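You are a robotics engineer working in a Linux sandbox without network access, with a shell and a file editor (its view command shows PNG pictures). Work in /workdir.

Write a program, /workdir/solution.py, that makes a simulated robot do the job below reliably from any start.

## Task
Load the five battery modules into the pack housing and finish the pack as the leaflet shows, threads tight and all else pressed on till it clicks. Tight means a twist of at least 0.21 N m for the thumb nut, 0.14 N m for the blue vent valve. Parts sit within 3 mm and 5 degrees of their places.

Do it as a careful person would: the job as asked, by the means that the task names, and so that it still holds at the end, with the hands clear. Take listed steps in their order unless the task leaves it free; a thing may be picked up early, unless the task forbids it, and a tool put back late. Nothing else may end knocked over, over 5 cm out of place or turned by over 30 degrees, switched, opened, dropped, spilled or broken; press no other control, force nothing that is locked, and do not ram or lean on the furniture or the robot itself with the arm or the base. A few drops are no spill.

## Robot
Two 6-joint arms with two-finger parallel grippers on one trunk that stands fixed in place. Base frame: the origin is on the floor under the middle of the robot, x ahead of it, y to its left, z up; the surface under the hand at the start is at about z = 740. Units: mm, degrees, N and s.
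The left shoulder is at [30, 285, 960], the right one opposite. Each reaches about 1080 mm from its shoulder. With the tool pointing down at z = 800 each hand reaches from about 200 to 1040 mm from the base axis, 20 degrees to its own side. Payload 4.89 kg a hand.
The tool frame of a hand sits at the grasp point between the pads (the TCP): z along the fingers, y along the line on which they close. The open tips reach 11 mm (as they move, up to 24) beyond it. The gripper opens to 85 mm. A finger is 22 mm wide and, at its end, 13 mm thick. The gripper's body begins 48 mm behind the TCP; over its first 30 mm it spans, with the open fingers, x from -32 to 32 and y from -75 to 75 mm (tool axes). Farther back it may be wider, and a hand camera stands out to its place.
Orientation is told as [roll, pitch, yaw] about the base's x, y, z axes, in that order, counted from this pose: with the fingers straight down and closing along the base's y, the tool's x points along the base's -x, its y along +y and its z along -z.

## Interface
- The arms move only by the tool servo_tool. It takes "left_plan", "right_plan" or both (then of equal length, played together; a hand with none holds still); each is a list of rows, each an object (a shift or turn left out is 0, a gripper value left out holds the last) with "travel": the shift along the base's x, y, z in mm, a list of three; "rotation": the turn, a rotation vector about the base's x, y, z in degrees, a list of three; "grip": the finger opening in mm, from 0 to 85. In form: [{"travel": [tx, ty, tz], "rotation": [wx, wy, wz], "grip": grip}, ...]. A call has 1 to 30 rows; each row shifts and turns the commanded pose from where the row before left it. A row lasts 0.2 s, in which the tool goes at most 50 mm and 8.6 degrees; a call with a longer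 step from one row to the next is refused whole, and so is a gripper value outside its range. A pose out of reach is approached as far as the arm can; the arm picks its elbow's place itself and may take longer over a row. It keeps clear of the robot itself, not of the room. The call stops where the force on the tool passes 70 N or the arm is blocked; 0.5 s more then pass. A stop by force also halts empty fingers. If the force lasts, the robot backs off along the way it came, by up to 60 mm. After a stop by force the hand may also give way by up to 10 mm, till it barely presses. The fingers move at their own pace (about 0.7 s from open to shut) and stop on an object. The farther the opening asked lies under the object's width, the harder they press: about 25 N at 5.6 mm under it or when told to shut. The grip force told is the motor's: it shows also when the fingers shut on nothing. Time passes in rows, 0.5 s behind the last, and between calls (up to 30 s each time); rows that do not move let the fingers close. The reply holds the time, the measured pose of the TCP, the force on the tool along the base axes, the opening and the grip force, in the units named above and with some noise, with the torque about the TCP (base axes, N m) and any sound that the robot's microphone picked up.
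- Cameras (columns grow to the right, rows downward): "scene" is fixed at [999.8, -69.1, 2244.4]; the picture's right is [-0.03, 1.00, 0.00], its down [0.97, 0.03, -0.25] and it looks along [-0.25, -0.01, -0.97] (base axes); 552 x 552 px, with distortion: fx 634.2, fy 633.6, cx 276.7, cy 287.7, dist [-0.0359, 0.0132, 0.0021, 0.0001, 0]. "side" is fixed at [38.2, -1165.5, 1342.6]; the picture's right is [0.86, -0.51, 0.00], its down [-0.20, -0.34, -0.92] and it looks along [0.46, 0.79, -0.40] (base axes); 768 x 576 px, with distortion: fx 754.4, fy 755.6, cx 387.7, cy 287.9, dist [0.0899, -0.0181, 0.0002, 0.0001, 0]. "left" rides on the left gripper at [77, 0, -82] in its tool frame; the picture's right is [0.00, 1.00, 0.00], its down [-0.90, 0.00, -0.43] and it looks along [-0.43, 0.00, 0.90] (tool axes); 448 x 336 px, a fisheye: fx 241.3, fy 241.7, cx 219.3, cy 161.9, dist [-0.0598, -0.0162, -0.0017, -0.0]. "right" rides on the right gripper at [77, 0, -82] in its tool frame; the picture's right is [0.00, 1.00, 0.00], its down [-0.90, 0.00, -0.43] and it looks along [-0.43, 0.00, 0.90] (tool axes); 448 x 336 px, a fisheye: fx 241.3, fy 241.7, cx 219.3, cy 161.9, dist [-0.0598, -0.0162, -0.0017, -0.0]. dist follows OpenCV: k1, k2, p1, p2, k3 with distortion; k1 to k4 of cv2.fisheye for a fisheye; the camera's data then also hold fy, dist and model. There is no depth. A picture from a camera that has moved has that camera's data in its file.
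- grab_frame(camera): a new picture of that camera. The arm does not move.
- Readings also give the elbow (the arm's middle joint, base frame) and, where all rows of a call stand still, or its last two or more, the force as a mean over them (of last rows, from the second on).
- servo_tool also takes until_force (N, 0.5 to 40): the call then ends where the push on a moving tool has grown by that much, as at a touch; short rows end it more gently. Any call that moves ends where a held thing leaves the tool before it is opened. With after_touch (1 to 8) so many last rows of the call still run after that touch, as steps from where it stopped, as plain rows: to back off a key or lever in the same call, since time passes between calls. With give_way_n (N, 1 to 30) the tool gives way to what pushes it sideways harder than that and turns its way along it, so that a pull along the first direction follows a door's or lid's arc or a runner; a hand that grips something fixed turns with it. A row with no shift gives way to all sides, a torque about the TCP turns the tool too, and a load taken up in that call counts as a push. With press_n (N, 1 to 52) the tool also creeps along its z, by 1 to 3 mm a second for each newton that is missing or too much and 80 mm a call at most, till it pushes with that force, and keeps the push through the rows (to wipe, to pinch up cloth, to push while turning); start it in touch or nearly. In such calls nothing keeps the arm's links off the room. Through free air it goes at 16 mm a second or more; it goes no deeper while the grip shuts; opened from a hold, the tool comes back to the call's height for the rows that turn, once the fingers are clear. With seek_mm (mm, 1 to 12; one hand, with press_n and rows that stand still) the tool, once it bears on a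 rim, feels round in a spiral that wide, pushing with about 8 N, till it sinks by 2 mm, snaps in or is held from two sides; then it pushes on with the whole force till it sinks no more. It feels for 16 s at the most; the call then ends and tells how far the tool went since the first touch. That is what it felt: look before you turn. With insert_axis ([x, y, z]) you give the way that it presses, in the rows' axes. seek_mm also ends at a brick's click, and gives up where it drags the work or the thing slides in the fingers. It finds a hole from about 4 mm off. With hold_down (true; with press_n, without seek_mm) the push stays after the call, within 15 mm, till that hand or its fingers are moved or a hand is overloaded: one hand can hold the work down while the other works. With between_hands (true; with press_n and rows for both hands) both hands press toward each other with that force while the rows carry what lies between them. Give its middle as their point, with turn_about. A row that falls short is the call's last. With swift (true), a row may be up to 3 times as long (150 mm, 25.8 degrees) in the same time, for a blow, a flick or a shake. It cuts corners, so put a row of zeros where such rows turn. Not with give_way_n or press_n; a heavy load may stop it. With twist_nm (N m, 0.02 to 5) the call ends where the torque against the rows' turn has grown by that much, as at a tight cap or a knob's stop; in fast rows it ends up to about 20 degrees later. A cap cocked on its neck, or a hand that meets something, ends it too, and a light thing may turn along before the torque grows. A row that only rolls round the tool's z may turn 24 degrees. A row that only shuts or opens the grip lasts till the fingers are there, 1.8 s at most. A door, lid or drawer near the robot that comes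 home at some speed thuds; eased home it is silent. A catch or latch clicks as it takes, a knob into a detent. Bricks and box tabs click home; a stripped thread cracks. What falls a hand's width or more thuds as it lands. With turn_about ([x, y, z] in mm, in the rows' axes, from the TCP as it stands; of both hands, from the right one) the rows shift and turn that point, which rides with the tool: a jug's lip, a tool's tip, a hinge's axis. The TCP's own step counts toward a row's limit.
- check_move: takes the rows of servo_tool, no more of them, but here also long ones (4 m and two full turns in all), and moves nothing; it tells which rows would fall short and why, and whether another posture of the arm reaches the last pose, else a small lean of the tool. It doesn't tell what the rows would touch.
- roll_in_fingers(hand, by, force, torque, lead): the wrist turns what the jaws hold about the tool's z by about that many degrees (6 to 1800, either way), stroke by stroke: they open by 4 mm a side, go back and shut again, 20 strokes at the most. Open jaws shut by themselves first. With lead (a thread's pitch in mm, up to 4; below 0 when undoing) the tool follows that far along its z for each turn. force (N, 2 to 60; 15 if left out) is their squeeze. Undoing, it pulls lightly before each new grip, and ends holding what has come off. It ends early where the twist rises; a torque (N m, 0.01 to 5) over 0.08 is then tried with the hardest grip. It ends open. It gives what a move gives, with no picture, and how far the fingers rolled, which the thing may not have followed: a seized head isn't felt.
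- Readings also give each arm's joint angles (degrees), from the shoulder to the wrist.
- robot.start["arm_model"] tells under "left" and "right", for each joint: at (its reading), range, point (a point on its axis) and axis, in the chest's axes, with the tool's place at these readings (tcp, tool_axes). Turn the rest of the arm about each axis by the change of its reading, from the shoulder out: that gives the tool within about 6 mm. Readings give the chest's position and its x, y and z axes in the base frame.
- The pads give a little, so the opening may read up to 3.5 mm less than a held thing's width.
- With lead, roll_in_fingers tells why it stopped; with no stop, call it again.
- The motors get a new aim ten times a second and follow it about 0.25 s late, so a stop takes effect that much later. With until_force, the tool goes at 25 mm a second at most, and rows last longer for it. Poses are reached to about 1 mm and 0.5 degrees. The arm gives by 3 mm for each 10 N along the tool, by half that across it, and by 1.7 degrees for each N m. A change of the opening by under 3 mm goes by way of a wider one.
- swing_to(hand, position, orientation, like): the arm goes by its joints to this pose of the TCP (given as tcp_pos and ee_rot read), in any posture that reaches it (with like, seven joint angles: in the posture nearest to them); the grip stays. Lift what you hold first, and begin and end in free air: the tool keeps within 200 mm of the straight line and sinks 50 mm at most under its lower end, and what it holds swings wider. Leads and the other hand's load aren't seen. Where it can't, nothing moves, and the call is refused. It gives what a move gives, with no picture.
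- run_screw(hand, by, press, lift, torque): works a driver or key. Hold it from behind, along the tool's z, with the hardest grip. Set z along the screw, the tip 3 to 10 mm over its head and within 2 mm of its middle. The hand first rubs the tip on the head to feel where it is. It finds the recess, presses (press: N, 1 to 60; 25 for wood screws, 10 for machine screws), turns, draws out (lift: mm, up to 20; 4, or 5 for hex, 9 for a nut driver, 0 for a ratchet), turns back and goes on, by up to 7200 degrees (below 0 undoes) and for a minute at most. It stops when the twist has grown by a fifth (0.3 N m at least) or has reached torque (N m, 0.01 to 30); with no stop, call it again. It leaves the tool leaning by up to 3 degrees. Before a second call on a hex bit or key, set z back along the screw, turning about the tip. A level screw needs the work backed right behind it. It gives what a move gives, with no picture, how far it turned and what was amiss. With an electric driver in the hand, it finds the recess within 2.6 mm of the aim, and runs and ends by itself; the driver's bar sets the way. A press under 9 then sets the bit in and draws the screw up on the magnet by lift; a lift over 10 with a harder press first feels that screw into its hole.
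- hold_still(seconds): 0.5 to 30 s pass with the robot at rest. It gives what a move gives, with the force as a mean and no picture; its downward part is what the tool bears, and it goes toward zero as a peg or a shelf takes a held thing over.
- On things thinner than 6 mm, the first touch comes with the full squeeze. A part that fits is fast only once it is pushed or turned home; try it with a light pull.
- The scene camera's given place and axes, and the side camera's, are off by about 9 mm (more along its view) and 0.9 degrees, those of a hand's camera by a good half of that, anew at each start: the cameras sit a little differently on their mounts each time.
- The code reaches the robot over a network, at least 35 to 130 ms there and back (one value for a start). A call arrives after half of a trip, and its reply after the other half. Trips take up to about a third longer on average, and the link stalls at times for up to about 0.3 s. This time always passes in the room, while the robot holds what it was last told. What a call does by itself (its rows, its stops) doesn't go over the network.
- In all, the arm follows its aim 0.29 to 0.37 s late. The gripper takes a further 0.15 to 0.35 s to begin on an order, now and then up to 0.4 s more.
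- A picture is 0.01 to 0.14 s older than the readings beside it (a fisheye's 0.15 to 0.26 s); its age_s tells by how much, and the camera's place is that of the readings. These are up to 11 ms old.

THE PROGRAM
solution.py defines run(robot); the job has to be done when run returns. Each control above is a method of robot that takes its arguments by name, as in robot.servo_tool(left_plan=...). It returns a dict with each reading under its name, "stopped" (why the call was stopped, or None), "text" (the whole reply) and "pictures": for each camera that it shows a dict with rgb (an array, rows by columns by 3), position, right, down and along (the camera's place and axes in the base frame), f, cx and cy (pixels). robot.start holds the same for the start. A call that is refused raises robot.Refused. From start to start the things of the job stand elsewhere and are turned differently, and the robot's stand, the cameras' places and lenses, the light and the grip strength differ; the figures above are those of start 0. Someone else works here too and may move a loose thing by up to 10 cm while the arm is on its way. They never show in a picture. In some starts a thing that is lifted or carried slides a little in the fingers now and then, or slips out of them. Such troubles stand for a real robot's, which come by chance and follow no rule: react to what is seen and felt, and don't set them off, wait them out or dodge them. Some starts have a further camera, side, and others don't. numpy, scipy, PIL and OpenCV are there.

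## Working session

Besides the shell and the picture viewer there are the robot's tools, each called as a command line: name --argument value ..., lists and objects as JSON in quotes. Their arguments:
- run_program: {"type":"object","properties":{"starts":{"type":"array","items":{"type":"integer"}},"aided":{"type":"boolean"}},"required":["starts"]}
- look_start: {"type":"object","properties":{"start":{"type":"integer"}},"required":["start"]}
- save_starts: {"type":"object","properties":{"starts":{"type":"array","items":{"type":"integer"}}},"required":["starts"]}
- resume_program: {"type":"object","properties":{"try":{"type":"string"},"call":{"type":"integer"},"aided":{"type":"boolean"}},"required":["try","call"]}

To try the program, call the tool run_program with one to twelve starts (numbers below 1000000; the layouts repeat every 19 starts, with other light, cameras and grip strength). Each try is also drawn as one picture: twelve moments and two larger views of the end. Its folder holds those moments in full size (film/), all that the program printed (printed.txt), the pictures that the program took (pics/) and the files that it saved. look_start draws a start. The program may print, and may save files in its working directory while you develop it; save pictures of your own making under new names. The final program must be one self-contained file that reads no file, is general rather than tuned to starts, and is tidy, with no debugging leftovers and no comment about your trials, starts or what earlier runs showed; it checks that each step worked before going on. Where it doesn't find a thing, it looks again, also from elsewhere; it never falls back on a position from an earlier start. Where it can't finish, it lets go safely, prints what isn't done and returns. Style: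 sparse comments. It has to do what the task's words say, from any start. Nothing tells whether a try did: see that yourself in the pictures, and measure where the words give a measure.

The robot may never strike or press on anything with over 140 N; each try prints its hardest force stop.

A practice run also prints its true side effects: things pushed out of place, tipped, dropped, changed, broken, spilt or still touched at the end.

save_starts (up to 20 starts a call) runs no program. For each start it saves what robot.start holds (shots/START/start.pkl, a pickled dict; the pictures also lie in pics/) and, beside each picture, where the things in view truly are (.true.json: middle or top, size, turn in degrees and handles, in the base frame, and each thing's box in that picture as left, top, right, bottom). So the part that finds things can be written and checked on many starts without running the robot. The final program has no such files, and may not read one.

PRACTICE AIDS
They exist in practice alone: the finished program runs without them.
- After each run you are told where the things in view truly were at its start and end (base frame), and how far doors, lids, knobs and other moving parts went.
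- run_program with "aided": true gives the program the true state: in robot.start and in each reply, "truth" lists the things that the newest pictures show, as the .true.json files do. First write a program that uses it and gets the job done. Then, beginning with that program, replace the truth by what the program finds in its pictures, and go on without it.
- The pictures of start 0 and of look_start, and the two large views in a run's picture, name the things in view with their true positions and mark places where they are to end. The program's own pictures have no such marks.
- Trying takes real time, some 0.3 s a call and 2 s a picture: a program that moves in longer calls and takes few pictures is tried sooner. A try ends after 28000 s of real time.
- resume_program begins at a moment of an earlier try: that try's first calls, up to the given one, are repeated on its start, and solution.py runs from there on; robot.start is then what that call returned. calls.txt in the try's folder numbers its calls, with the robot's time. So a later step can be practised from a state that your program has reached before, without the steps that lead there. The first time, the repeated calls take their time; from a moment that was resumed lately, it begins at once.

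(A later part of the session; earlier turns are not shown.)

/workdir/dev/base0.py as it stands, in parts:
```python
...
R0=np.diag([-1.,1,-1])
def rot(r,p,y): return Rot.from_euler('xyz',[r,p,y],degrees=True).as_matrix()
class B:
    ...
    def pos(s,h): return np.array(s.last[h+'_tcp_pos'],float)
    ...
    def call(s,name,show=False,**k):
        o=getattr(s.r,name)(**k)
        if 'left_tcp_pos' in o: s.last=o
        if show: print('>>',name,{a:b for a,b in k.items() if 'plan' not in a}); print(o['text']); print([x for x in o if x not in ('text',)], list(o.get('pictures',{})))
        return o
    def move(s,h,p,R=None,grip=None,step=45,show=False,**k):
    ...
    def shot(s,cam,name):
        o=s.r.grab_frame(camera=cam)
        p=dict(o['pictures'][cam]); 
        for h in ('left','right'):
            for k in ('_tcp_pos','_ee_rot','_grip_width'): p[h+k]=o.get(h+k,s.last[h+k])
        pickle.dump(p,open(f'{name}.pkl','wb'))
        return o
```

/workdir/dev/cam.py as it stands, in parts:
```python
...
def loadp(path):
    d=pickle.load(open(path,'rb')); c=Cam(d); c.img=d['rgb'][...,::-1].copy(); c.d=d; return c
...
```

View /workdir/pics/a.png

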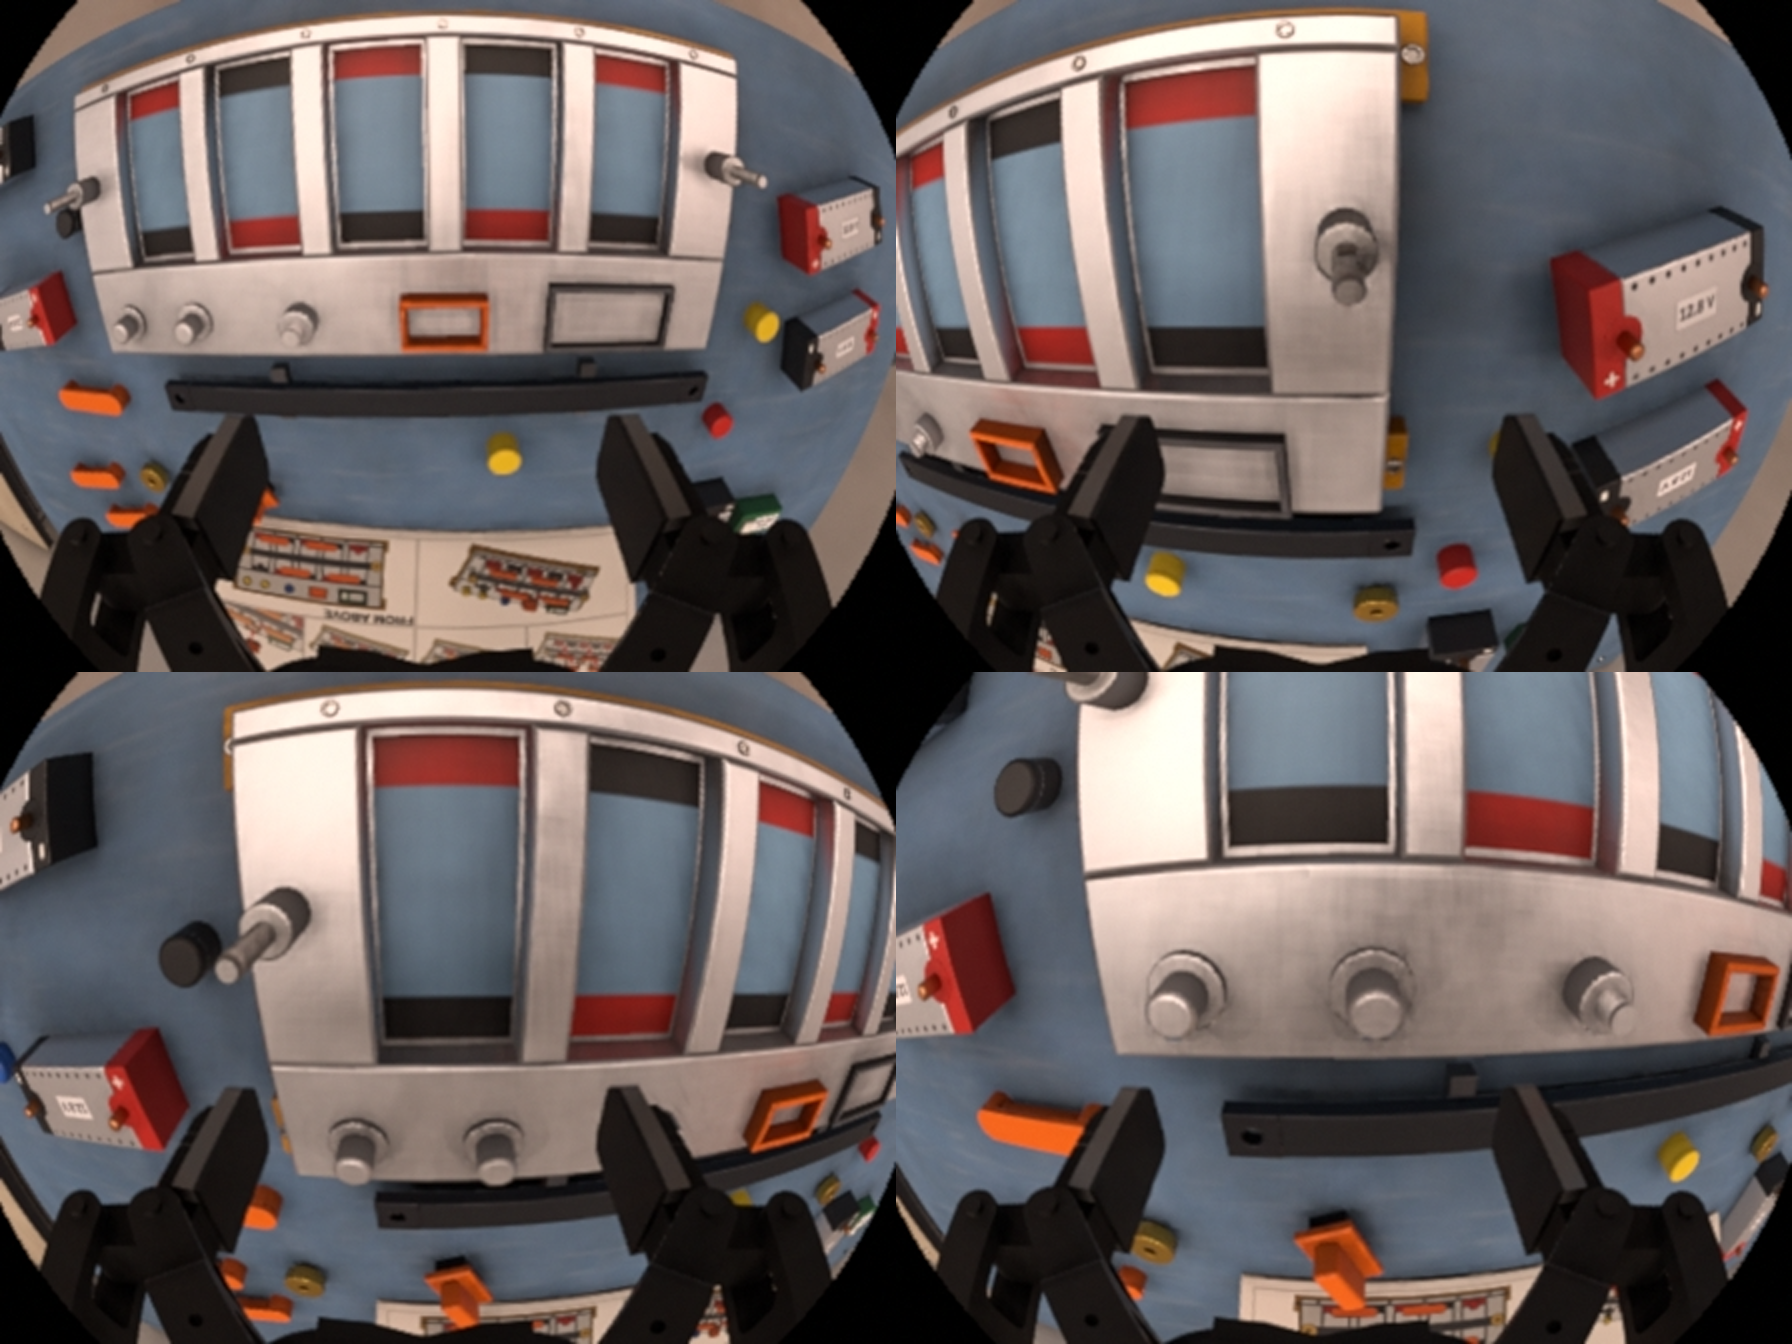

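View /workdir/pics/b.png

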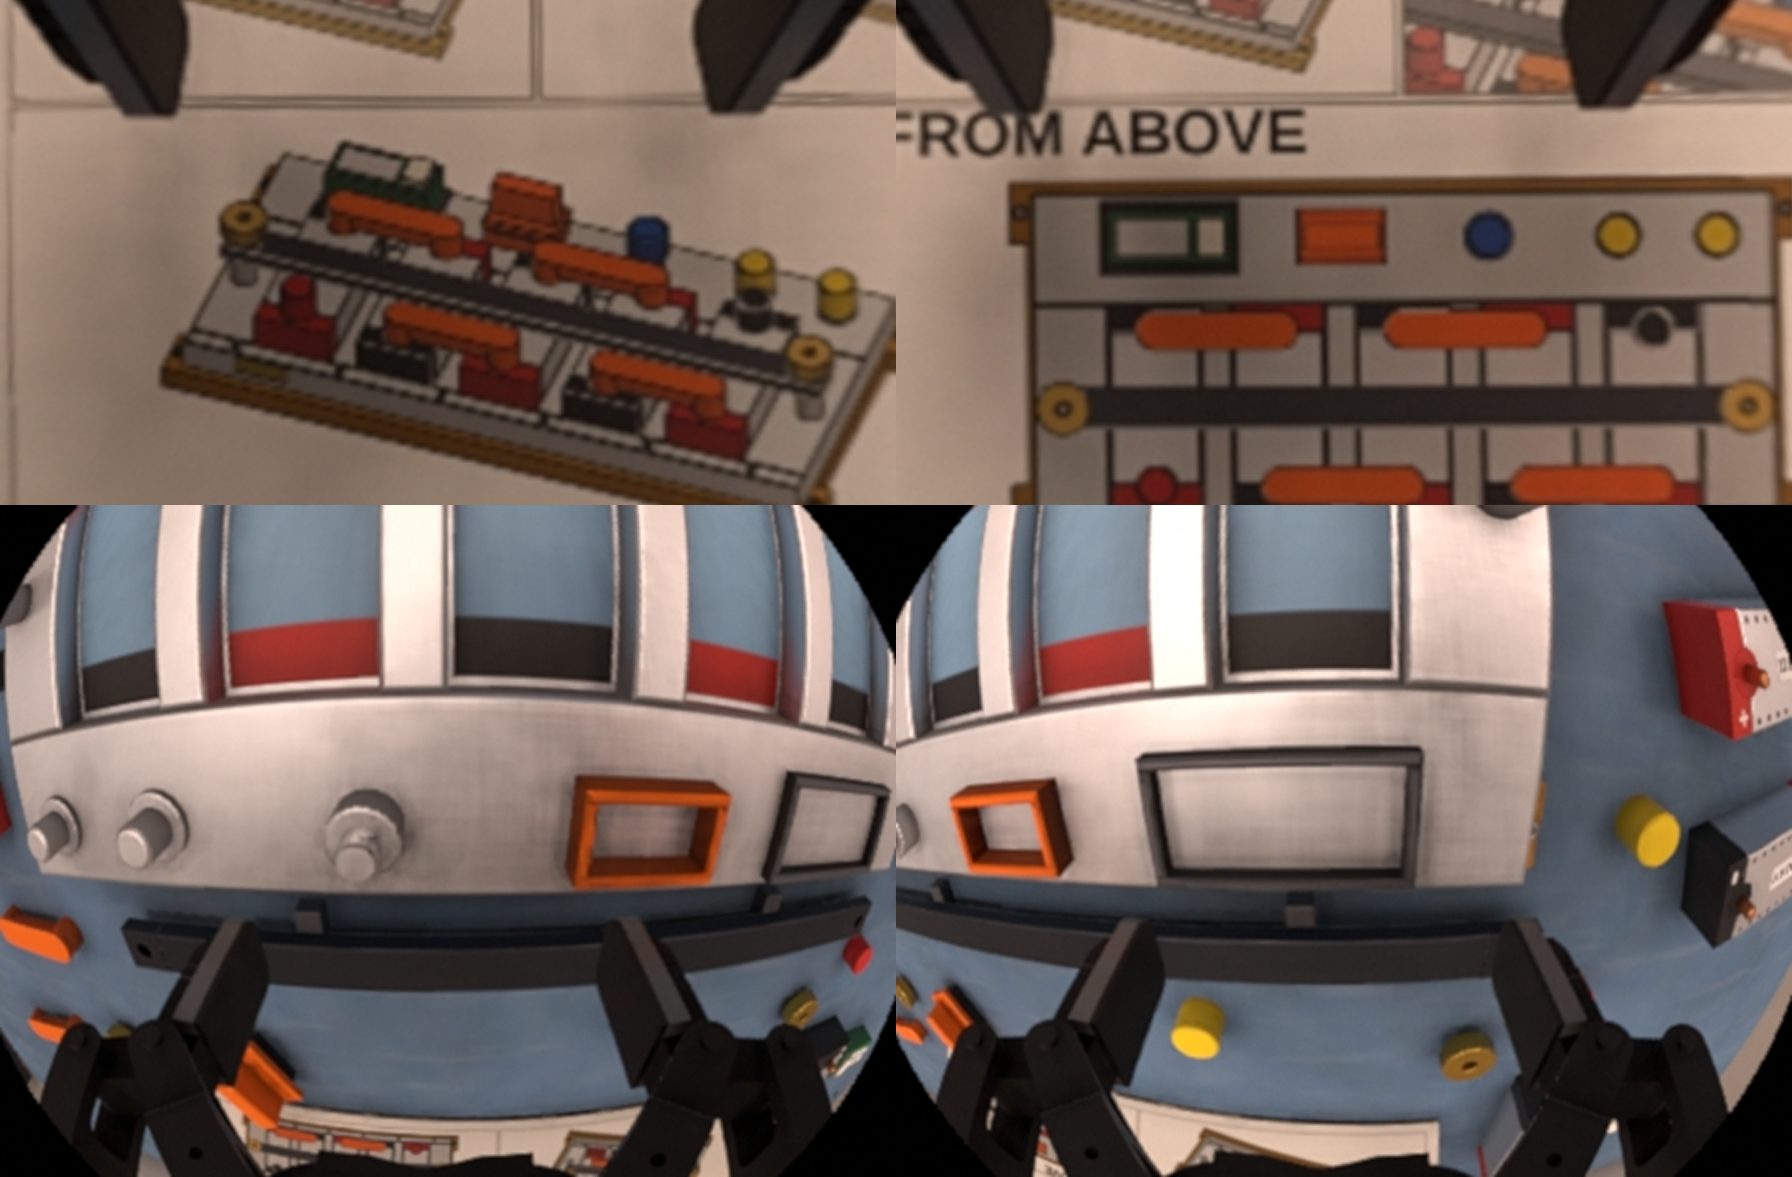

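```bash
cd /workdir && cat dev/base0.py > solution.py; cat >> solution.py <<'E'
def run(robot):
    b=B(robot)
    def st(h,tag,o=None):
        o=o or b.last
        print(tag,o['t'],o[h+'_tcp_pos'],o[h+'_ee_rot'],'F',o[h+'_force'],'M',o[h+'_moment'],'g',o[h+'_grip_width'],o[h+'_grasp_force'],o['stopped'])
    def rows(h,r,**k): return b.call('servo_tool',**{h+'_plan':r},**k)
    h='left'
    b.move('right',[450,-500,1050])
    st(h,'start')
    rows(h,[{'travel':[0,40,-30]}]*5); st(h,'mv 0,200,-150')
    for i in range(3): b.call('hold_still',seconds=0.5); st(h,'hold')
    rows(h,[{}]); st(h,'zero')
    rows(h,[{'travel':[0,-40,30]}]*5); st(h,'back')
    rows(h,[{}]); st(h,'zero')
    rows(h,[{}]); st(h,'zero')
    for i in range(4): rows(h,[{'travel':[0.3,0,0]}]); st(h,'+.3x')
    for i in range(4): rows(h,[{'travel':[-0.3,0,0]}]); st(h,'-.3x')
    for i in range(3): rows(h,[{'travel':[0,0.5,0]}]); st(h,'+.5y')
    for i in range(3): rows(h,[{'travel':[0,-0.5,0]}]); st(h,'-.5y')
    for i in range(3): rows(h,[{'rotation':[0,0,0.2]}]); st(h,'+.2yaw')
    for i in range(3): rows(h,[{'rotation':[0,0,-0.2]}]); st(h,'-.2yaw')
    rows(h,[{'rotation':[0,0,20]}]*3); st(h,'60yaw')
    rows(h,[{}]); st(h,'zero')
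    rows(h,[{'rotation':[0,0,-20]}]*3); st(h,'-60yaw')
    b.move(h,[830,420,850],rot(0,0,0)); b.move(h,[830,420,780],rot(0,0,0))
    for g in (85,70,52,36,24,12,0):
        rows(h,[{'grip':g}]); st(h,f'grip {g}')
        o=rows(h,[{'travel':[0,0,-2]}]*20,until_force=4); st(h,' touch')
        if g==85: print(o['text'])
        b.call('hold_still',seconds=0.5); st(h,' hold')
        rows(h,[{'travel':[0,0,-2]},{},{},{}]); st(h,' -2')
        rows(h,[{'travel':[0,0,-2]},{},{},{}]); st(h,' -2')
        rows(h,[{},{},{}]); st(h,' 0')
        rows(h,[{'travel':[0,0,15]}]); st(h,' up')
    b.move(h,[640,200,950],rot(0,0,0),grip=85)
    for h,sg in (('left',1),('right',-1)):
        k=0
        for (cx,cy,cz,yaw,tilt) in [(600,0,980,0,0),(560,130,930,0,0),(560,-130,930,0,0),(620,0,980,90,0),(620,0,980,-90,0),(620,100,930,45,20),(620,-100,930,-45,20),(680,0,980,0,25),(690,-130,900,0,25),(690,80,900,0,25),(680,0,980,150*sg,0),(600,0,1100,0,20)]:
            R=rot(0,0,yaw)@rot(0,tilt,0)
            if abs(yaw-b.last[h+'_ee_rot'][2])>170: b.move(h,b.pos(h),rot(0,0,0))
            b.move(h,np.array([cx,cy,cz])-R@R0@np.array([77,0,-82.]),R)
            rows(h,[{}]); st(h,f'c{k}')
            b.shot(h,f'cal_{h}_{k}'); k+=1
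        b.move(h,[450,sg*500,1050],rot(0,0,0))
E
```

```text
(no output)
```

run_program --starts '[0]'

```text
start 0: the program ran to its end; ended at 216 s after 160 calls; force stops 0; side effects: none; picture: runs/003_start0/film.png
truly, at the start (base frame, mm): small battery module middle [608.0, 323.0, 766.0], turned 19.0 degrees; small battery module middle [941.0, 261.0, 766.0], turned 90.0 degrees; small battery module middle [714.0, 360.0, 766.0], turned -163.0 degrees; small battery module middle [529.0, -403.0, 766.0], turned 3.0 degrees; small battery module middle [681.0, -380.0, 766.0], turned -175.0 degrees; black clamp bar middle [757.0, -3.0, 757.0], turned -89.0 degrees; thumb nut middle [837.0, 191.0, 749.0], turned 87.0 degrees; thumb nut middle [864.0, -280.0, 749.0], turned 38.0 degrees; orange busbar link middle [595.0, -512.0, 750.0], turned 4.0 degrees; orange busbar link middle [774.0, -323.0, 750.0], turned 90.0 degrees; orange busbar link middle [942.0, -354.0, 750.0], turned 105.0 degrees; orange busbar link middle [883.0, -381.0, 750.0], turned 101.0 degrees; red pole cover middle [797.0, 241.0, 751.0], turned 113.0 degrees; black pole cover middle [608.0, -286.0, 751.0], turned -19.0 degrees; yellow coolant cap middle [702.0, 257.0, 751.0], turned 168.0 degrees; yellow coolant cap middle [813.0, 50.0, 751.0], turned 19.0 degrees
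truly, at the end (base frame, mm): small battery module middle [608.0, 323.0, 766.0], turned 19.0 degrees; small battery module middle [941.0, 261.0, 766.0], turned 90.0 degrees; small battery module middle [714.0, 360.0, 766.0], turned -163.0 degrees; small battery module middle [529.0, -403.0, 766.0], turned 3.0 degrees; small battery module middle [681.0, -380.0, 766.0], turned -175.0 degrees; black clamp bar middle [757.0, -3.0, 757.0], turned -89.0 degrees; thumb nut middle [837.0, 191.0, 749.0], turned 87.0 degrees; thumb nut middle [864.0, -280.0, 749.0], turned 38.0 degrees; orange busbar link middle [595.0, -512.0, 750.0], turned 4.0 degrees; orange busbar link middle [774.0, -323.0, 750.0], turned 90.0 degrees; orange busbar link middle [942.0, -354.0, 750.0], turned 105.0 degrees; orange busbar link middle [883.0, -381.0, 750.0], turned 101.0 degrees; red pole cover middle [797.0, 241.0, 751.0], turned 113.0 degrees; black pole cover middle [608.0, -286.0, 751.0], turned -19.0 degrees; yellow coolant cap middle [702.0, 257.0, 751.0], turned 168.0 degrees; yellow coolant cap middle [813.0, 50.0, 751.0], turned 19.0 degrees
.2] F [-0.2, -0.1, -0.1] M [0.02, -0.03, 0.01] g 85.2 0.1 None
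c1 114.9 [636.5, 131.0, 848.4] [-0.2, 0.2, -0.3] F [0.1, -0.5, -0.6] M [-0.01, 0.01, 0.0] g 85.2 0.1 None
c2 119.4 [635.9, -132.8, 846.6] [0.2, -0.2, 0.3] F [0.6, 0.3, 0.2] M [0.01, 0.01, 0.05] g 85.2 0.1 None
c3 123.2 [621.1, 77.2, 901.9] [-0.2, 0.2, 89.5] F [-0.5, -0.2, 0.9] M [0.02, 0.02, 0.02] g 85.2 0.0 None
c4 129.9 [620.4, -77.8, 896.9] [0.1, 0.1, -89.6] F [-0.5, -0.3, 0.0] M [0.0, -0.03, -0.02] g 85.2 0.0 None
c5 134.9 [651.6, 132.6, 827.2] [-0.4, 19.9, 44.6] F [-0.2, -0.5, -0.5] M [-0.02, 0.01, -0.02] g 85.2 0.1 None
c6 140.5 [650.1, -133.1, 826.5] [0.1, 20.1, -44.8] F [0.9, -0.2, 0.3] M [-0.01, -0.01, 0.0] g 85.2 0.1 None
c7 143.3 [715.6, 2.0, 873.2] [-0.1, 24.9, -0.3] F [0.8, 0.1, -0.1] M [-0.06, -0.03, 0.01] g 85.2 0.0 None
c8 145.7 [719.6, -80.7, 824.3] [0.0, 24.6, 0.4] F [0.3, -0.2, -0.5] M [0.02, 0.04, -0.01] g 85.2 0.1 None
c9 148.4 [723.1, 78.9, 791.5] [0.0, 25.0, -0.2] F [-0.1, -0.1, 0.2] M [0.01, -0.03, -0.02] g 85.2 0.0 None
c10 154.0 [614.9, 41.5, 896.8] [-0.2, 0.2, 150.1] F [0.6, 0.5, -0.7] M [-0.03, 0.01, 0.0] g 85.2 0.0 None
c11 159.3 [643.3, -1.3, 998.6] [0.1, 20.0, -0.2] F [-1.0, -0.3, -0.3] M [0.03, 0.0, 0.02] g 85.2 0.2 None
c0 168.5 [679.0, -1.2, 898.1] [0.0, 0.0, 0.0] F [0.2, 0.6, -0.4] M [-0.02, 0.02, 0.01] g 85.2 0.0 None
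c1 171.1 [634.7, 131.1, 848.8] [0.0, 0.0, 0.0] F [-0.4, 0.4, 0.1] M [0.02, 0.0, -0.03] g 85.2 0.0 None
c2 173.9 [637.2, -132.7, 847.7] [0.0, 0.0, 0.0] F [-0.3, -0.6, 0.1] M [-0.02, -0.01, -0.01] g 85.2 0.1 None
c3 177.7 [619.7, 78.0, 898.6] [0.0, -0.2, 90.0] F [0.8, 0.4, 0.1] M [0.01, 0.02, 0.04] g 85.2 0.0 None
c4 184.3 [620.3, -76.7, 898.4] [0.0, 0.2, -89.5] F [0.1, -0.1, 0.1] M [-0.01, -0.01, 0.01] g 85.2 0.0 None
c5 189.4 [650.8, 130.8, 826.3] [-0.2, 20.0, 44.8] F [0.3, -0.1, -1.4] M [-0.01, 0.02, 0.01] g 85.2 0.1 None
c6 193.2 [651.5, -132.6, 827.9] [0.1, 19.9, -44.7] F [0.2, 0.9, 0.6] M [-0.01, 0.01, -0.02] g 85.2 0.0 None
c7 196.0 [714.1, 1.8, 872.3] [-0.1, 24.8, -0.3] F [0.1, 0.7, -0.1] M [0.0, 0.01, 0.02] g 85.2 0.1 None
c8 198.4 [726.5, -129.5, 793.1] [0.0, 25.1, 0.2] F [0.7, -0.4, 1.2] M [0.0, -0.01, 0.0] g 85.2 0.1 None
c9 201.4 [724.1, 79.1, 792.5] [0.3, 24.9, -0.1] F [0.7, 1.4, -0.2] M [0.01, 0.02, 0.0] g 85.2 0.0 None
c10 206.9 [614.8, -39.5, 900.8] [-0.1, 0.2, -149.9] F [-0.3, 0.5, -0.8] M [0.02, 0.0, -0.03] g 85.2 0.1 None
c11 212.3 [645.5, 1.0, 994.5] [-0.3, 19.9, -0.2] F [0.1, 0.5, 0.3] M [-0.03, -0.02, -0.02] g 85.2 0.0 None
```

```bash
cd /workdir; cat runs/003*/printed.txt
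```

```text
start 1.7 [637.8, 155.4, 1053.3] [0.0, 0.0, 0.0] F [0.3, -0.7, 0.2] M [-0.02, 0.01, 0.0] g 85.1 0.1 None
mv 0,200,-150 3.4 [636.2, 357.2, 903.1] [-0.2, 0.0, 0.0] F [-0.5, 0.4, -0.2] M [-0.01, -0.02, -0.02] g 85.1 0.1 None
hold 4.4 [636.2, 356.8, 903.0] [0.0, 0.0, 0.0] F [-0.4, 0.3, -0.2] M [0.02, 0.01, 0.01] g 85.1 0.0 None
hold 5.5 [636.2, 356.8, 903.0] [0.0, 0.0, 0.0] F [0.8, -0.1, -0.1] M [-0.03, 0.03, -0.03] g 85.1 0.1 None
hold 6.6 [636.2, 356.8, 903.0] [0.0, 0.0, 0.0] F [-0.3, 0.6, -0.2] M [-0.01, 0.01, 0.01] g 85.1 0.1 None
zero 7.4 [636.2, 356.8, 903.0] [0.0, 0.0, 0.0] F [0.2, 0.3, -0.9] M [0.01, 0.01, -0.02] g 85.1 0.0 None
back 9.1 [637.3, 155.6, 1052.9] [0.2, -0.1, 0.0] F [0.2, -0.2, 0.0] M [0.0, 0.02, -0.01] g 85.1 0.1 None
zero 10.0 [637.3, 155.9, 1052.9] [0.0, 0.0, 0.0] F [0.3, 0.2, 0.1] M [-0.02, -0.03, -0.01] g 85.1 0.0 None
zero 10.8 [637.3, 155.9, 1052.9] [0.0, 0.0, 0.0] F [-0.1, 0.0, 0.4] M [0.05, 0.01, 0.04] g 85.1 0.0 None
+.3x 11.7 [637.3, 155.9, 1052.9] [0.0, 0.0, 0.0] F [-0.8, 0.8, 0.1] M [0.0, -0.02, -0.02] g 85.1 0.1 None
+.3x 12.6 [638.5, 154.7, 1052.9] [0.0, 0.0, 0.0] F [-1.5, -0.9, -0.2] M [0.0, -0.04, -0.01] g 85.1 0.1 None
+.3x 13.4 [638.5, 154.9, 1052.9] [0.0, 0.0, 0.0] F [0.0, 0.3, -0.6] M [0.0, 0.0, 0.0] g 85.1 0.0 None
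+.3x 14.3 [638.2, 156.0, 1053.0] [0.0, 0.0, 0.0] F [-0.5, -0.1, 0.0] M [0.0, -0.02, 0.0] g 85.1 0.1 None
-.3x 15.2 [638.3, 155.1, 1053.1] [0.0, 0.0, 0.0] F [-0.2, -0.6, -0.3] M [0.01, -0.03, -0.02] g 85.1 0.0 None
-.3x 16.1 [638.3, 155.1, 1053.1] [0.0, 0.0, 0.0] F [0.7, -0.3, -0.7] M [0.0, -0.02, 0.0] g 85.1 0.1 None
-.3x 16.9 [638.4, 156.2, 1053.0] [0.0, 0.0, 0.0] F [-0.5, 0.1, 0.4] M [0.01, 0.01, 0.0] g 85.1 0.1 None
-.3x 17.8 [638.3, 156.1, 1053.0] [0.0, 0.0, 0.0] F [-0.1, -0.3, 1.1] M [-0.03, -0.02, -0.01] g 85.1 0.1 None
+.5y 18.7 [638.4, 157.0, 1052.1] [0.0, 0.0, 0.0] F [0.1, -0.7, 1.0] M [0.01, 0.01, 0.0] g 85.1 0.0 None
+.5y 19.5 [637.4, 157.1, 1053.0] [0.0, 0.0, 0.0] F [-0.6, 0.3, 0.8] M [-0.03, 0.0, 0.01] g 85.1 0.0 None
+.5y 20.4 [637.6, 157.2, 1052.9] [0.0, 0.0, 0.0] F [0.3, 0.8, 0.9] M [-0.02, 0.01, 0.07] g 85.1 0.1 None
-.5y 21.3 [637.4, 156.1, 1053.0] [0.0, 0.0, 0.0] F [0.5, 0.4, -0.5] M [0.0, 0.0, 0.03] g 85.1 0.1 None
-.5y 22.1 [637.5, 156.1, 1052.9] [0.0, 0.0, 0.0] F [0.2, 0.5, 0.6] M [0.0, 0.0, 0.02] g 85.1 0.0 None
-.5y 23.0 [637.5, 156.1, 1052.9] [0.0, 0.0, 0.0] F [-0.8, -0.1, -0.7] M [-0.01, 0.0, 0.02] g 85.1 0.0 None
+.2yaw 24.0 [637.9, 154.9, 1052.7] [0.0, 0.0, 0.0] F [-0.5, -0.2, 0.6] M [0.03, 0.05, -0.04] g 85.1 0.0 None
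+.2yaw 24.9 [638.8, 156.2, 1053.2] [0.0, 0.0, 0.5] F [-0.8, -1.0, -0.3] M [-0.01, 0.03, 0.0] g 85.1 0.0 None
+.2yaw 25.8 [638.7, 156.1, 1053.2] [0.0, 0.0, 0.5] F [-0.5, 0.6, 1.0] M [-0.02, 0.0, 0.0] g 85.1 0.0 None
-.2yaw 26.7 [637.7, 155.9, 1052.8] [0.0, 0.0, 0.5] F [0.5, 0.0, -0.4] M [0.01, 0.0, -0.01] g 85.1 0.1 None
-.2yaw 27.5 [637.5, 154.9, 1052.9] [0.0, 0.0, 0.5] F [-0.1, 0.0, -0.5] M [-0.02, 0.02, 0.02] g 85.1 0.1 None
-.2yaw 28.4 [637.5, 154.9, 1052.8] [0.0, 0.0, 0.0] F [-0.3, 0.5, 0.4] M [-0.01, 0.03, 0.02] g 85.1 0.0 None
60yaw 29.7 [637.7, 155.1, 1053.5] [0.1, 0.0, 60.4] F [0.1, 0.1, -0.2] M [0.01, -0.02, 0.0] g 85.1 0.1 None
zero 30.5 [637.7, 155.1, 1053.6] [0.0, 0.0, 60.2] F [-0.4, -0.6, -1.0] M [0.01, -0.03, 0.02] g 85.1 0.0 None
-60yaw 31.8 [637.6, 154.9, 1052.1] [-0.1, -0.1, -0.2] F [-0.5, 0.2, 0.4] M [-0.02, -0.02, 0.03] g 85.1 0.2 None
grip 85 36.2 [831.1, 418.7, 781.1] [0.4, 0.1, 0.4] F [0.4, 0.1, 0.3] M [-0.02, -0.01, -0.03] g 85.1 0.1 None
 touch 40.4 [831.2, 418.5, 751.2] [0.3, 0.1, 0.4] F [-0.1, 0.1, 1.3] M [-0.09, -0.01, -0.03] g 85.1 0.3 stopped in row 18 (left hand): the force on the tool changed by as much as was asked; the commanded pose now lies on the row's line, as far along as the tool got
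t: 40.4
left_tcp_pos: [831.2, 418.5, 751.2]
left_ee_rot: [0.3, 0.1, 0.4]
left_force: [-0.1, 0.1, 1.3]
left_moment: [-0.09, -0.01, -0.03]
left_grip_width: 85.1
left_grasp_force: 0.3
left_joint angles: [-9.8, 52.8, 0.0, 72.1, 124.8, 90.3, -9.4]
left_elbow: [393.9, 474.8, 1218.8]
right_tcp_pos: [450.6, -499.3, 1050.6]
right_ee_rot: [0.0, 0.0, 0.0]
right_force: [0.1, -0.4, 0.6]
right_moment: [0.01, 0.0, 0.0]
right_grip_width: 85.2
right_grasp_force: 0.0
right_joint angles: [-31.1, -14.8, 0.0, 116.3, 101.5, 90.0, -31.1]
right_elbow: [-31.1, -359.8, 1369.8]
left joints allow a turn about the tool's z of: [160.0, -180.0]
chest position: [-0.0, 0.0, 960.1]
chest axes: [[1.0, 0.0, 0.0001], [0.0, 1.0, 0.0], [-0.0001, 0.0, 1.0]]
stopped in row 18 (left hand): the force on the tool changed by as much as was asked; the commanded pose now lies on the row's line, as far along as the tool got
 hold 41.5 [831.2, 418.5, 751.2] [0.4, 0.1, 0.4] F [-0.3, -0.4, 0.7] M [-0.05, 0.01, -0.06] g 85.1 0.1 None
 -2 43.0 [831.0, 418.9, 750.9] [0.0, -0.1, 0.4] F [0.7, -0.8, 4.2] M [-0.12, 0.05, -0.03] g 85.1 0.1 None
 -2 44.4 [831.0, 418.9, 750.8] [0.0, -0.1, 0.4] F [0.0, 0.4, 7.3] M [-0.15, 0.06, 0.03] g 85.6 0.5 None
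 0 45.7 [831.0, 418.9, 750.8] [0.0, -0.1, 0.4] F [0.4, 1.5, 7.0] M [-0.1, 0.05, -0.01] g 85.6 0.4 None
 up 46.6 [831.0, 418.6, 761.0] [0.2, 0.0, 0.4] F [0.4, -0.9, -0.3] M [0.01, 0.03, 0.0] g 85.4 0.1 None
grip 70 48.0 [830.9, 418.5, 761.3] [0.2, 0.0, 0.4] F [0.3, 0.1, -0.5] M [0.02, 0.01, 0.0] g 70.4 0.1 None
 touch 49.6 [831.4, 418.7, 756.2] [0.2, 0.0, 0.3] F [-0.9, 0.4, 0.0] M [-0.02, -0.04, -0.04] g 70.4 0.4 stopped in row 5 (left hand): the force on the tool changed by as much as was asked; the commanded pose now lies on the row's line, as far along as the tool got
 hold 50.6 [831.4, 418.7, 756.3] [0.2, 0.0, 0.3] F [-1.0, 0.3, -0.5] M [-0.05, 0.01, -0.01] g 70.4 0.1 None
 -2 52.1 [831.4, 418.8, 756.0] [0.0, 0.0, 0.3] F [-0.6, 0.9, 3.0] M [-0.12, 0.03, -0.04] g 70.4 0.5 None
 -2 54.3 [831.8, 416.8, 756.0] [0.0, -0.2, 0.2] F [1.3, -2.4, 8.2] M [-0.24, 0.02, -0.01] g 70.7 5.3 None
 0 56.5 [831.8, 417.1, 756.6] [0.1, -0.2, 0.1] F [0.6, 0.2, 7.6] M [-0.32, 0.03, 0.04] g 68.3 2.6 None
 up 57.9 [831.5, 418.3, 768.3] [0.2, -0.2, 0.1] F [0.6, 0.0, 1.2] M [0.01, 0.02, 0.0] g 70.8 0.2 None
grip 52 59.2 [831.5, 418.2, 768.4] [0.2, -0.2, 0.1] F [-0.3, -0.1, 0.3] M [0.01, 0.03, 0.01] g 51.4 0.0 None
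 touch 61.0 [831.3, 418.6, 760.8] [0.1, -0.1, 0.1] F [-0.7, 0.1, 0.4] M [-0.01, -0.01, 0.0] g 52.0 0.4 stopped in row 6 (left hand): the force on the tool changed by as much as was asked; the commanded pose now lies on the row's line, as far along as the tool got
 hold 62.0 [831.3, 418.6, 760.8] [0.2, -0.2, 0.1] F [-0.3, -0.7, 0.3] M [0.01, -0.04, 0.03] g 52.0 0.0 None
 -2 63.5 [831.4, 418.7, 760.7] [0.0, -0.1, 0.1] F [-1.4, 0.7, 3.1] M [-0.1, 0.06, -0.04] g 52.0 0.2 None
 -2 65.0 [831.4, 418.7, 760.6] [0.0, -0.1, 0.1] F [-1.8, 0.8, 8.3] M [-0.08, 0.14, -0.03] g 52.0 0.5 None
 0 66.2 [831.4, 418.7, 760.6] [0.0, -0.1, 0.1] F [-2.7, 0.1, 8.1] M [-0.11, 0.12, -0.02] g 52.0 0.7 None
 up 67.1 [831.5, 417.8, 770.3] [0.2, -0.1, 0.1] F [0.1, -0.1, -0.5] M [-0.02, 0.02, 0.0] g 51.7 0.0 None
grip 36 68.5 [831.4, 417.6, 770.7] [0.2, -0.2, 0.1] F [-0.4, 0.2, 0.7] M [0.0, -0.01, 0.0] g 35.6 0.1 None
 touch 70.7 [830.3, 418.5, 762.9] [0.1, -0.1, 0.1] F [0.3, 0.0, 1.6] M [-0.01, -0.03, 0.0] g 35.9 0.0 stopped in row 7 (left hand): the force on the tool changed by as much as was asked; the commanded pose now lies on the row's line, as far along as the tool got
 hold 71.8 [830.4, 418.5, 763.0] [0.2, -0.2, 0.1] F [0.5, 0.1, 0.2] M [-0.01, 0.04, 0.0] g 35.9 0.0 None
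 -2 73.3 [831.0, 418.4, 762.9] [0.1, -0.1, 0.1] F [-1.8, 0.2, 4.0] M [-0.09, 0.05, -0.05] g 35.9 0.2 None
 -2 74.7 [831.0, 418.4, 762.9] [0.1, -0.1, 0.1] F [-2.2, 0.0, 7.7] M [-0.09, 0.12, -0.04] g 35.9 0.7 None
 0 76.0 [831.0, 418.4, 762.9] [0.1, -0.1, 0.1] F [-2.4, 0.3, 7.8] M [-0.12, 0.08, -0.07] g 35.9 0.5 None
 up 77.0 [830.9, 418.2, 773.6] [0.2, -0.2, 0.1] F [0.3, 1.5, 0.6] M [0.01, 0.02, -0.03] g 35.7 0.0 None
grip 24 78.3 [830.9, 418.2, 773.4] [0.2, -0.2, 0.1] F [0.0, -0.2, -0.7] M [-0.02, 0.0, 0.04] g 23.7 0.0 None
 touch 80.2 [831.0, 418.3, 764.1] [0.2, -0.1, 0.1] F [-1.2, -0.2, 1.4] M [-0.01, -0.02, 0.01] g 23.7 0.1 stopped in row 7 (left hand): the force on the tool changed by as much as was asked; the commanded pose now lies on the row's line, as far along as the tool got
 hold 81.3 [831.0, 418.3, 764.1] [0.2, -0.2, 0.1] F [1.0, 0.5, 0.3] M [-0.02, -0.01, -0.03] g 23.7 0.0 None
 -2 82.8 [831.0, 418.3, 764.0] [0.1, -0.1, 0.1] F [-1.0, 1.0, 4.5] M [-0.06, 0.08, 0.02] g 24.1 0.0 None
 -2 84.2 [831.1, 418.4, 764.0] [0.1, -0.1, 0.1] F [-2.3, -0.6, 7.6] M [-0.05, 0.1, -0.04] g 24.1 0.1 None
 0 85.5 [831.1, 418.4, 764.0] [0.1, -0.1, 0.1] F [-2.6, -0.5, 8.0] M [-0.04, 0.1, -0.03] g 24.1 0.3 None
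 up 86.4 [830.9, 418.3, 774.5] [0.2, -0.1, 0.1] F [0.7, 0.1, 0.4] M [0.02, -0.01, 0.03] g 23.6 0.1 None
grip 12 87.7 [830.9, 418.2, 775.0] [0.2, -0.2, 0.1] F [0.3, -0.4, 0.3] M [-0.01, 0.03, 0.0] g 11.6 0.0 None
 touch 89.9 [831.3, 419.0, 764.1] [0.2, -0.1, 0.1] F [-0.6, -0.5, 0.3] M [-0.02, 0.02, 0.01] g 11.9 0.1 stopped in row 8 (left hand): the force on the tool changed by as much as was asked; the commanded pose now lies on the row's line, as far along as the tool got
 hold 91.0 [831.4, 419.0, 764.1] [0.2, -0.1, 0.1] F [0.8, 0.4, 0.2] M [0.02, -0.01, -0.03] g 11.7 0.1 None
 -2 92.4 [831.4, 418.7, 764.1] [0.2, -0.1, 0.1] F [-0.8, 1.3, 4.3] M [0.02, 0.04, 0.01] g 11.7 0.0 None
 -2 93.9 [831.4, 418.9, 764.0] [0.1, -0.1, 0.1] F [-3.6, 1.2, 9.1] M [-0.06, 0.1, -0.03] g 11.7 0.0 None
 0 95.1 [831.4, 418.9, 764.0] [0.1, -0.1, 0.1] F [-2.2, 0.7, 9.3] M [-0.03, 0.12, -0.03] g 11.7 0.1 None
 up 96.0 [831.1, 418.2, 774.3] [0.2, -0.1, 0.1] F [-0.1, 0.4, -0.2] M [-0.02, 0.0, -0.02] g 11.7 0.1 None
grip 0 97.3 [831.0, 418.2, 774.6] [0.2, -0.1, 0.1] F [-0.1, 0.6, 0.9] M [-0.02, 0.05, 0.02] g 0.0 20.3 None
 touch 99.5 [830.2, 418.4, 763.8] [0.2, -0.1, 0.1] F [-0.1, 0.3, 0.9] M [0.02, 0.0, 0.0] g 0.0 20.6 stopped in row 8 (left hand): the force on the tool changed by as much as was asked; the commanded pose now lies on the row's line, as far along as the tool got
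 hold 100.5 [830.3, 418.4, 763.8] [0.2, -0.1, 0.1] F [-0.3, -0.7, 0.0] M [-0.02, 0.02, 0.01] g 0.0 20.5 None
 -2 102.0 [830.3, 418.5, 763.8] [0.1, -0.1, 0.1] F [-0.5, -3.0, 3.7] M [-0.06, 0.07, 0.02] g 0.0 20.1 None
 -2 103.5 [830.3, 418.5, 763.7] [0.1, -0.1, 0.1] F [-2.7, -2.9, 7.5] M [-0.07, 0.1, 0.05] g 0.0 20.1 None
 0 104.8 [830.3, 418.5, 763.7] [0.1, -0.1, 0.1] F [-2.2, -2.9, 7.0] M [-0.05, 0.1, 0.03] g 0.0 20.8 None
 up 105.7 [830.2, 419.7, 774.5] [0.2, -0.1, 0.1] F [0.3, 0.2, -0.1] M [0.01, -0.03, 0.0] g 0.0 20.3 None
c0 112.2 [678.7, 2.9, 897.4] [-0.2, -0.1, 0.2] F [-0.2, -0.1, -0.1] M [0.02, -0.03, 0.01] g 85.2 0.1 None
c1 114.9 [636.5, 131.0, 848.4] [-0.2, 0.2, -0.3] F [0.1, -0.5, -0.6] M [-0.01, 0.01, 0.0] g 85.2 0.1 None
c2 119.4 [635.9, -132.8, 846.6] [0.2, -0.2, 0.3] F [0.6, 0.3, 0.2] M [0.01, 0.01, 0.05] g 85.2 0.1 None
c3 123.2 [621.1, 77.2, 901.9] [-0.2, 0.2, 89.5] F [-0.5, -0.2, 0.9] M [0.02, 0.02, 0.02] g 85.2 0.0 None
c4 129.9 [620.4, -77.8, 896.9] [0.1, 0.1, -89.6] F [-0.5, -0.3, 0.0] M [0.0, -0.03, -0.02] g 85.2 0.0 None
c5 134.9 [651.6, 132.6, 827.2] [-0.4, 19.9, 44.6] F [-0.2, -0.5, -0.5] M [-0.02, 0.01, -0.02] g 85.2 0.1 None
c6 140.5 [650.1, -133.1, 826.5] [0.1, 20.1, -44.8] F [0.9, -0.2, 0.3] M [-0.01, -0.01, 0.0] g 85.2 0.1 None
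c7 143.3 [715.6, 2.0, 873.2] [-0.1, 24.9, -0.3] F [0.8, 0.1, -0.1] M [-0.06, -0.03, 0.01] g 85.2 0.0 None
c8 145.7 [719.6, -80.7, 824.3] [0.0, 24.6, 0.4] F [0.3, -0.2, -0.5] M [0.02, 0.04, -0.01] g 85.2 0.1 None
c9 148.4 [723.1, 78.9, 791.5] [0.0, 25.0, -0.2] F [-0.1, -0.1, 0.2] M [0.01, -0.03, -0.02] g 85.2 0.0 None
c10 154.0 [614.9, 41.5, 896.8] [-0.2, 0.2, 150.1] F [0.6, 0.5, -0.7] M [-0.03, 0.01, 0.0] g 85.2 0.0 None
c11 159.3 [643.3, -1.3, 998.6] [0.1, 20.0, -0.2] F [-1.0, -0.3, -0.3] M [0.03, 0.0, 0.02] g 85.2 0.2 None
c0 168.5 [679.0, -1.2, 898.1] [0.0, 0.0, 0.0] F [0.2, 0.6, -0.4] M [-0.02, 0.02, 0.01] g 85.2 0.0 None
c1 171.1 [634.7, 131.1, 848.8] [0.0, 0.0, 0.0] F [-0.4, 0.4, 0.1] M [0.02, 0.0, -0.03] g 85.2 0.0 None
c2 173.9 [637.2, -132.7, 847.7] [0.0, 0.0, 0.0] F [-0.3, -0.6, 0.1] M [-0.02, -0.01, -0.01] g 85.2 0.1 None
c3 177.7 [619.7, 78.0, 898.6] [0.0, -0.2, 90.0] F [0.8, 0.4, 0.1] M [0.01, 0.02, 0.04] g 85.2 0.0 None
c4 184.3 [620.3, -76.7, 898.4] [0.0, 0.2, -89.5] F [0.1, -0.1, 0.1] M [-0.01, -0.01, 0.01] g 85.2 0.0 None
c5 189.4 [650.8, 130.8, 826.3] [-0.2, 20.0, 44.8] F [0.3, -0.1, -1.4] M [-0.01, 0.02, 0.01] g 85.2 0.1 None
c6 193.2 [651.5, -132.6, 827.9] [0.1, 19.9, -44.7] F [0.2, 0.9, 0.6] M [-0.01, 0.01, -0.02] g 85.2 0.0 None
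c7 196.0 [714.1, 1.8, 872.3] [-0.1, 24.8, -0.3] F [0.1, 0.7, -0.1] M [0.0, 0.01, 0.02] g 85.2 0.1 None
c8 198.4 [726.5, -129.5, 793.1] [0.0, 25.1, 0.2] F [0.7, -0.4, 1.2] M [0.0, -0.01, 0.0] g 85.2 0.1 None
c9 201.4 [724.1, 79.1, 792.5] [0.3, 24.9, -0.1] F [0.7, 1.4, -0.2] M [0.01, 0.02, 0.0] g 85.2 0.0 None
c10 206.9 [614.8, -39.5, 900.8] [-0.1, 0.2, -149.9] F [-0.3, 0.5, -0.8] M [0.02, 0.0, -0.03] g 85.2 0.1 None
c11 212.3 [645.5, 1.0, 994.5] [-0.3, 19.9, -0.2] F [0.1, 0.5, 0.3] M [-0.03, -0.02, -0.02] g 85.2 0.0 None
```

```bash
cd /workdir/dev; python3 - <<'E'
from cam import *
L=lambda n:loadp(f'../runs/003_start0/{n}.pkl')
up=lambda c:cv2.resize(c.img,None,fx=2,fy=2,interpolation=cv2.INTER_CUBIC)
cv2.imwrite('../pics/a.png',np.vstack([np.hstack([up(L('cal_right_3')),up(L('cal_right_5'))]),np.hstack([up(L('cal_right_8')),up(L('cal_right_9'))])]))
E
```

```text
(no output)
```

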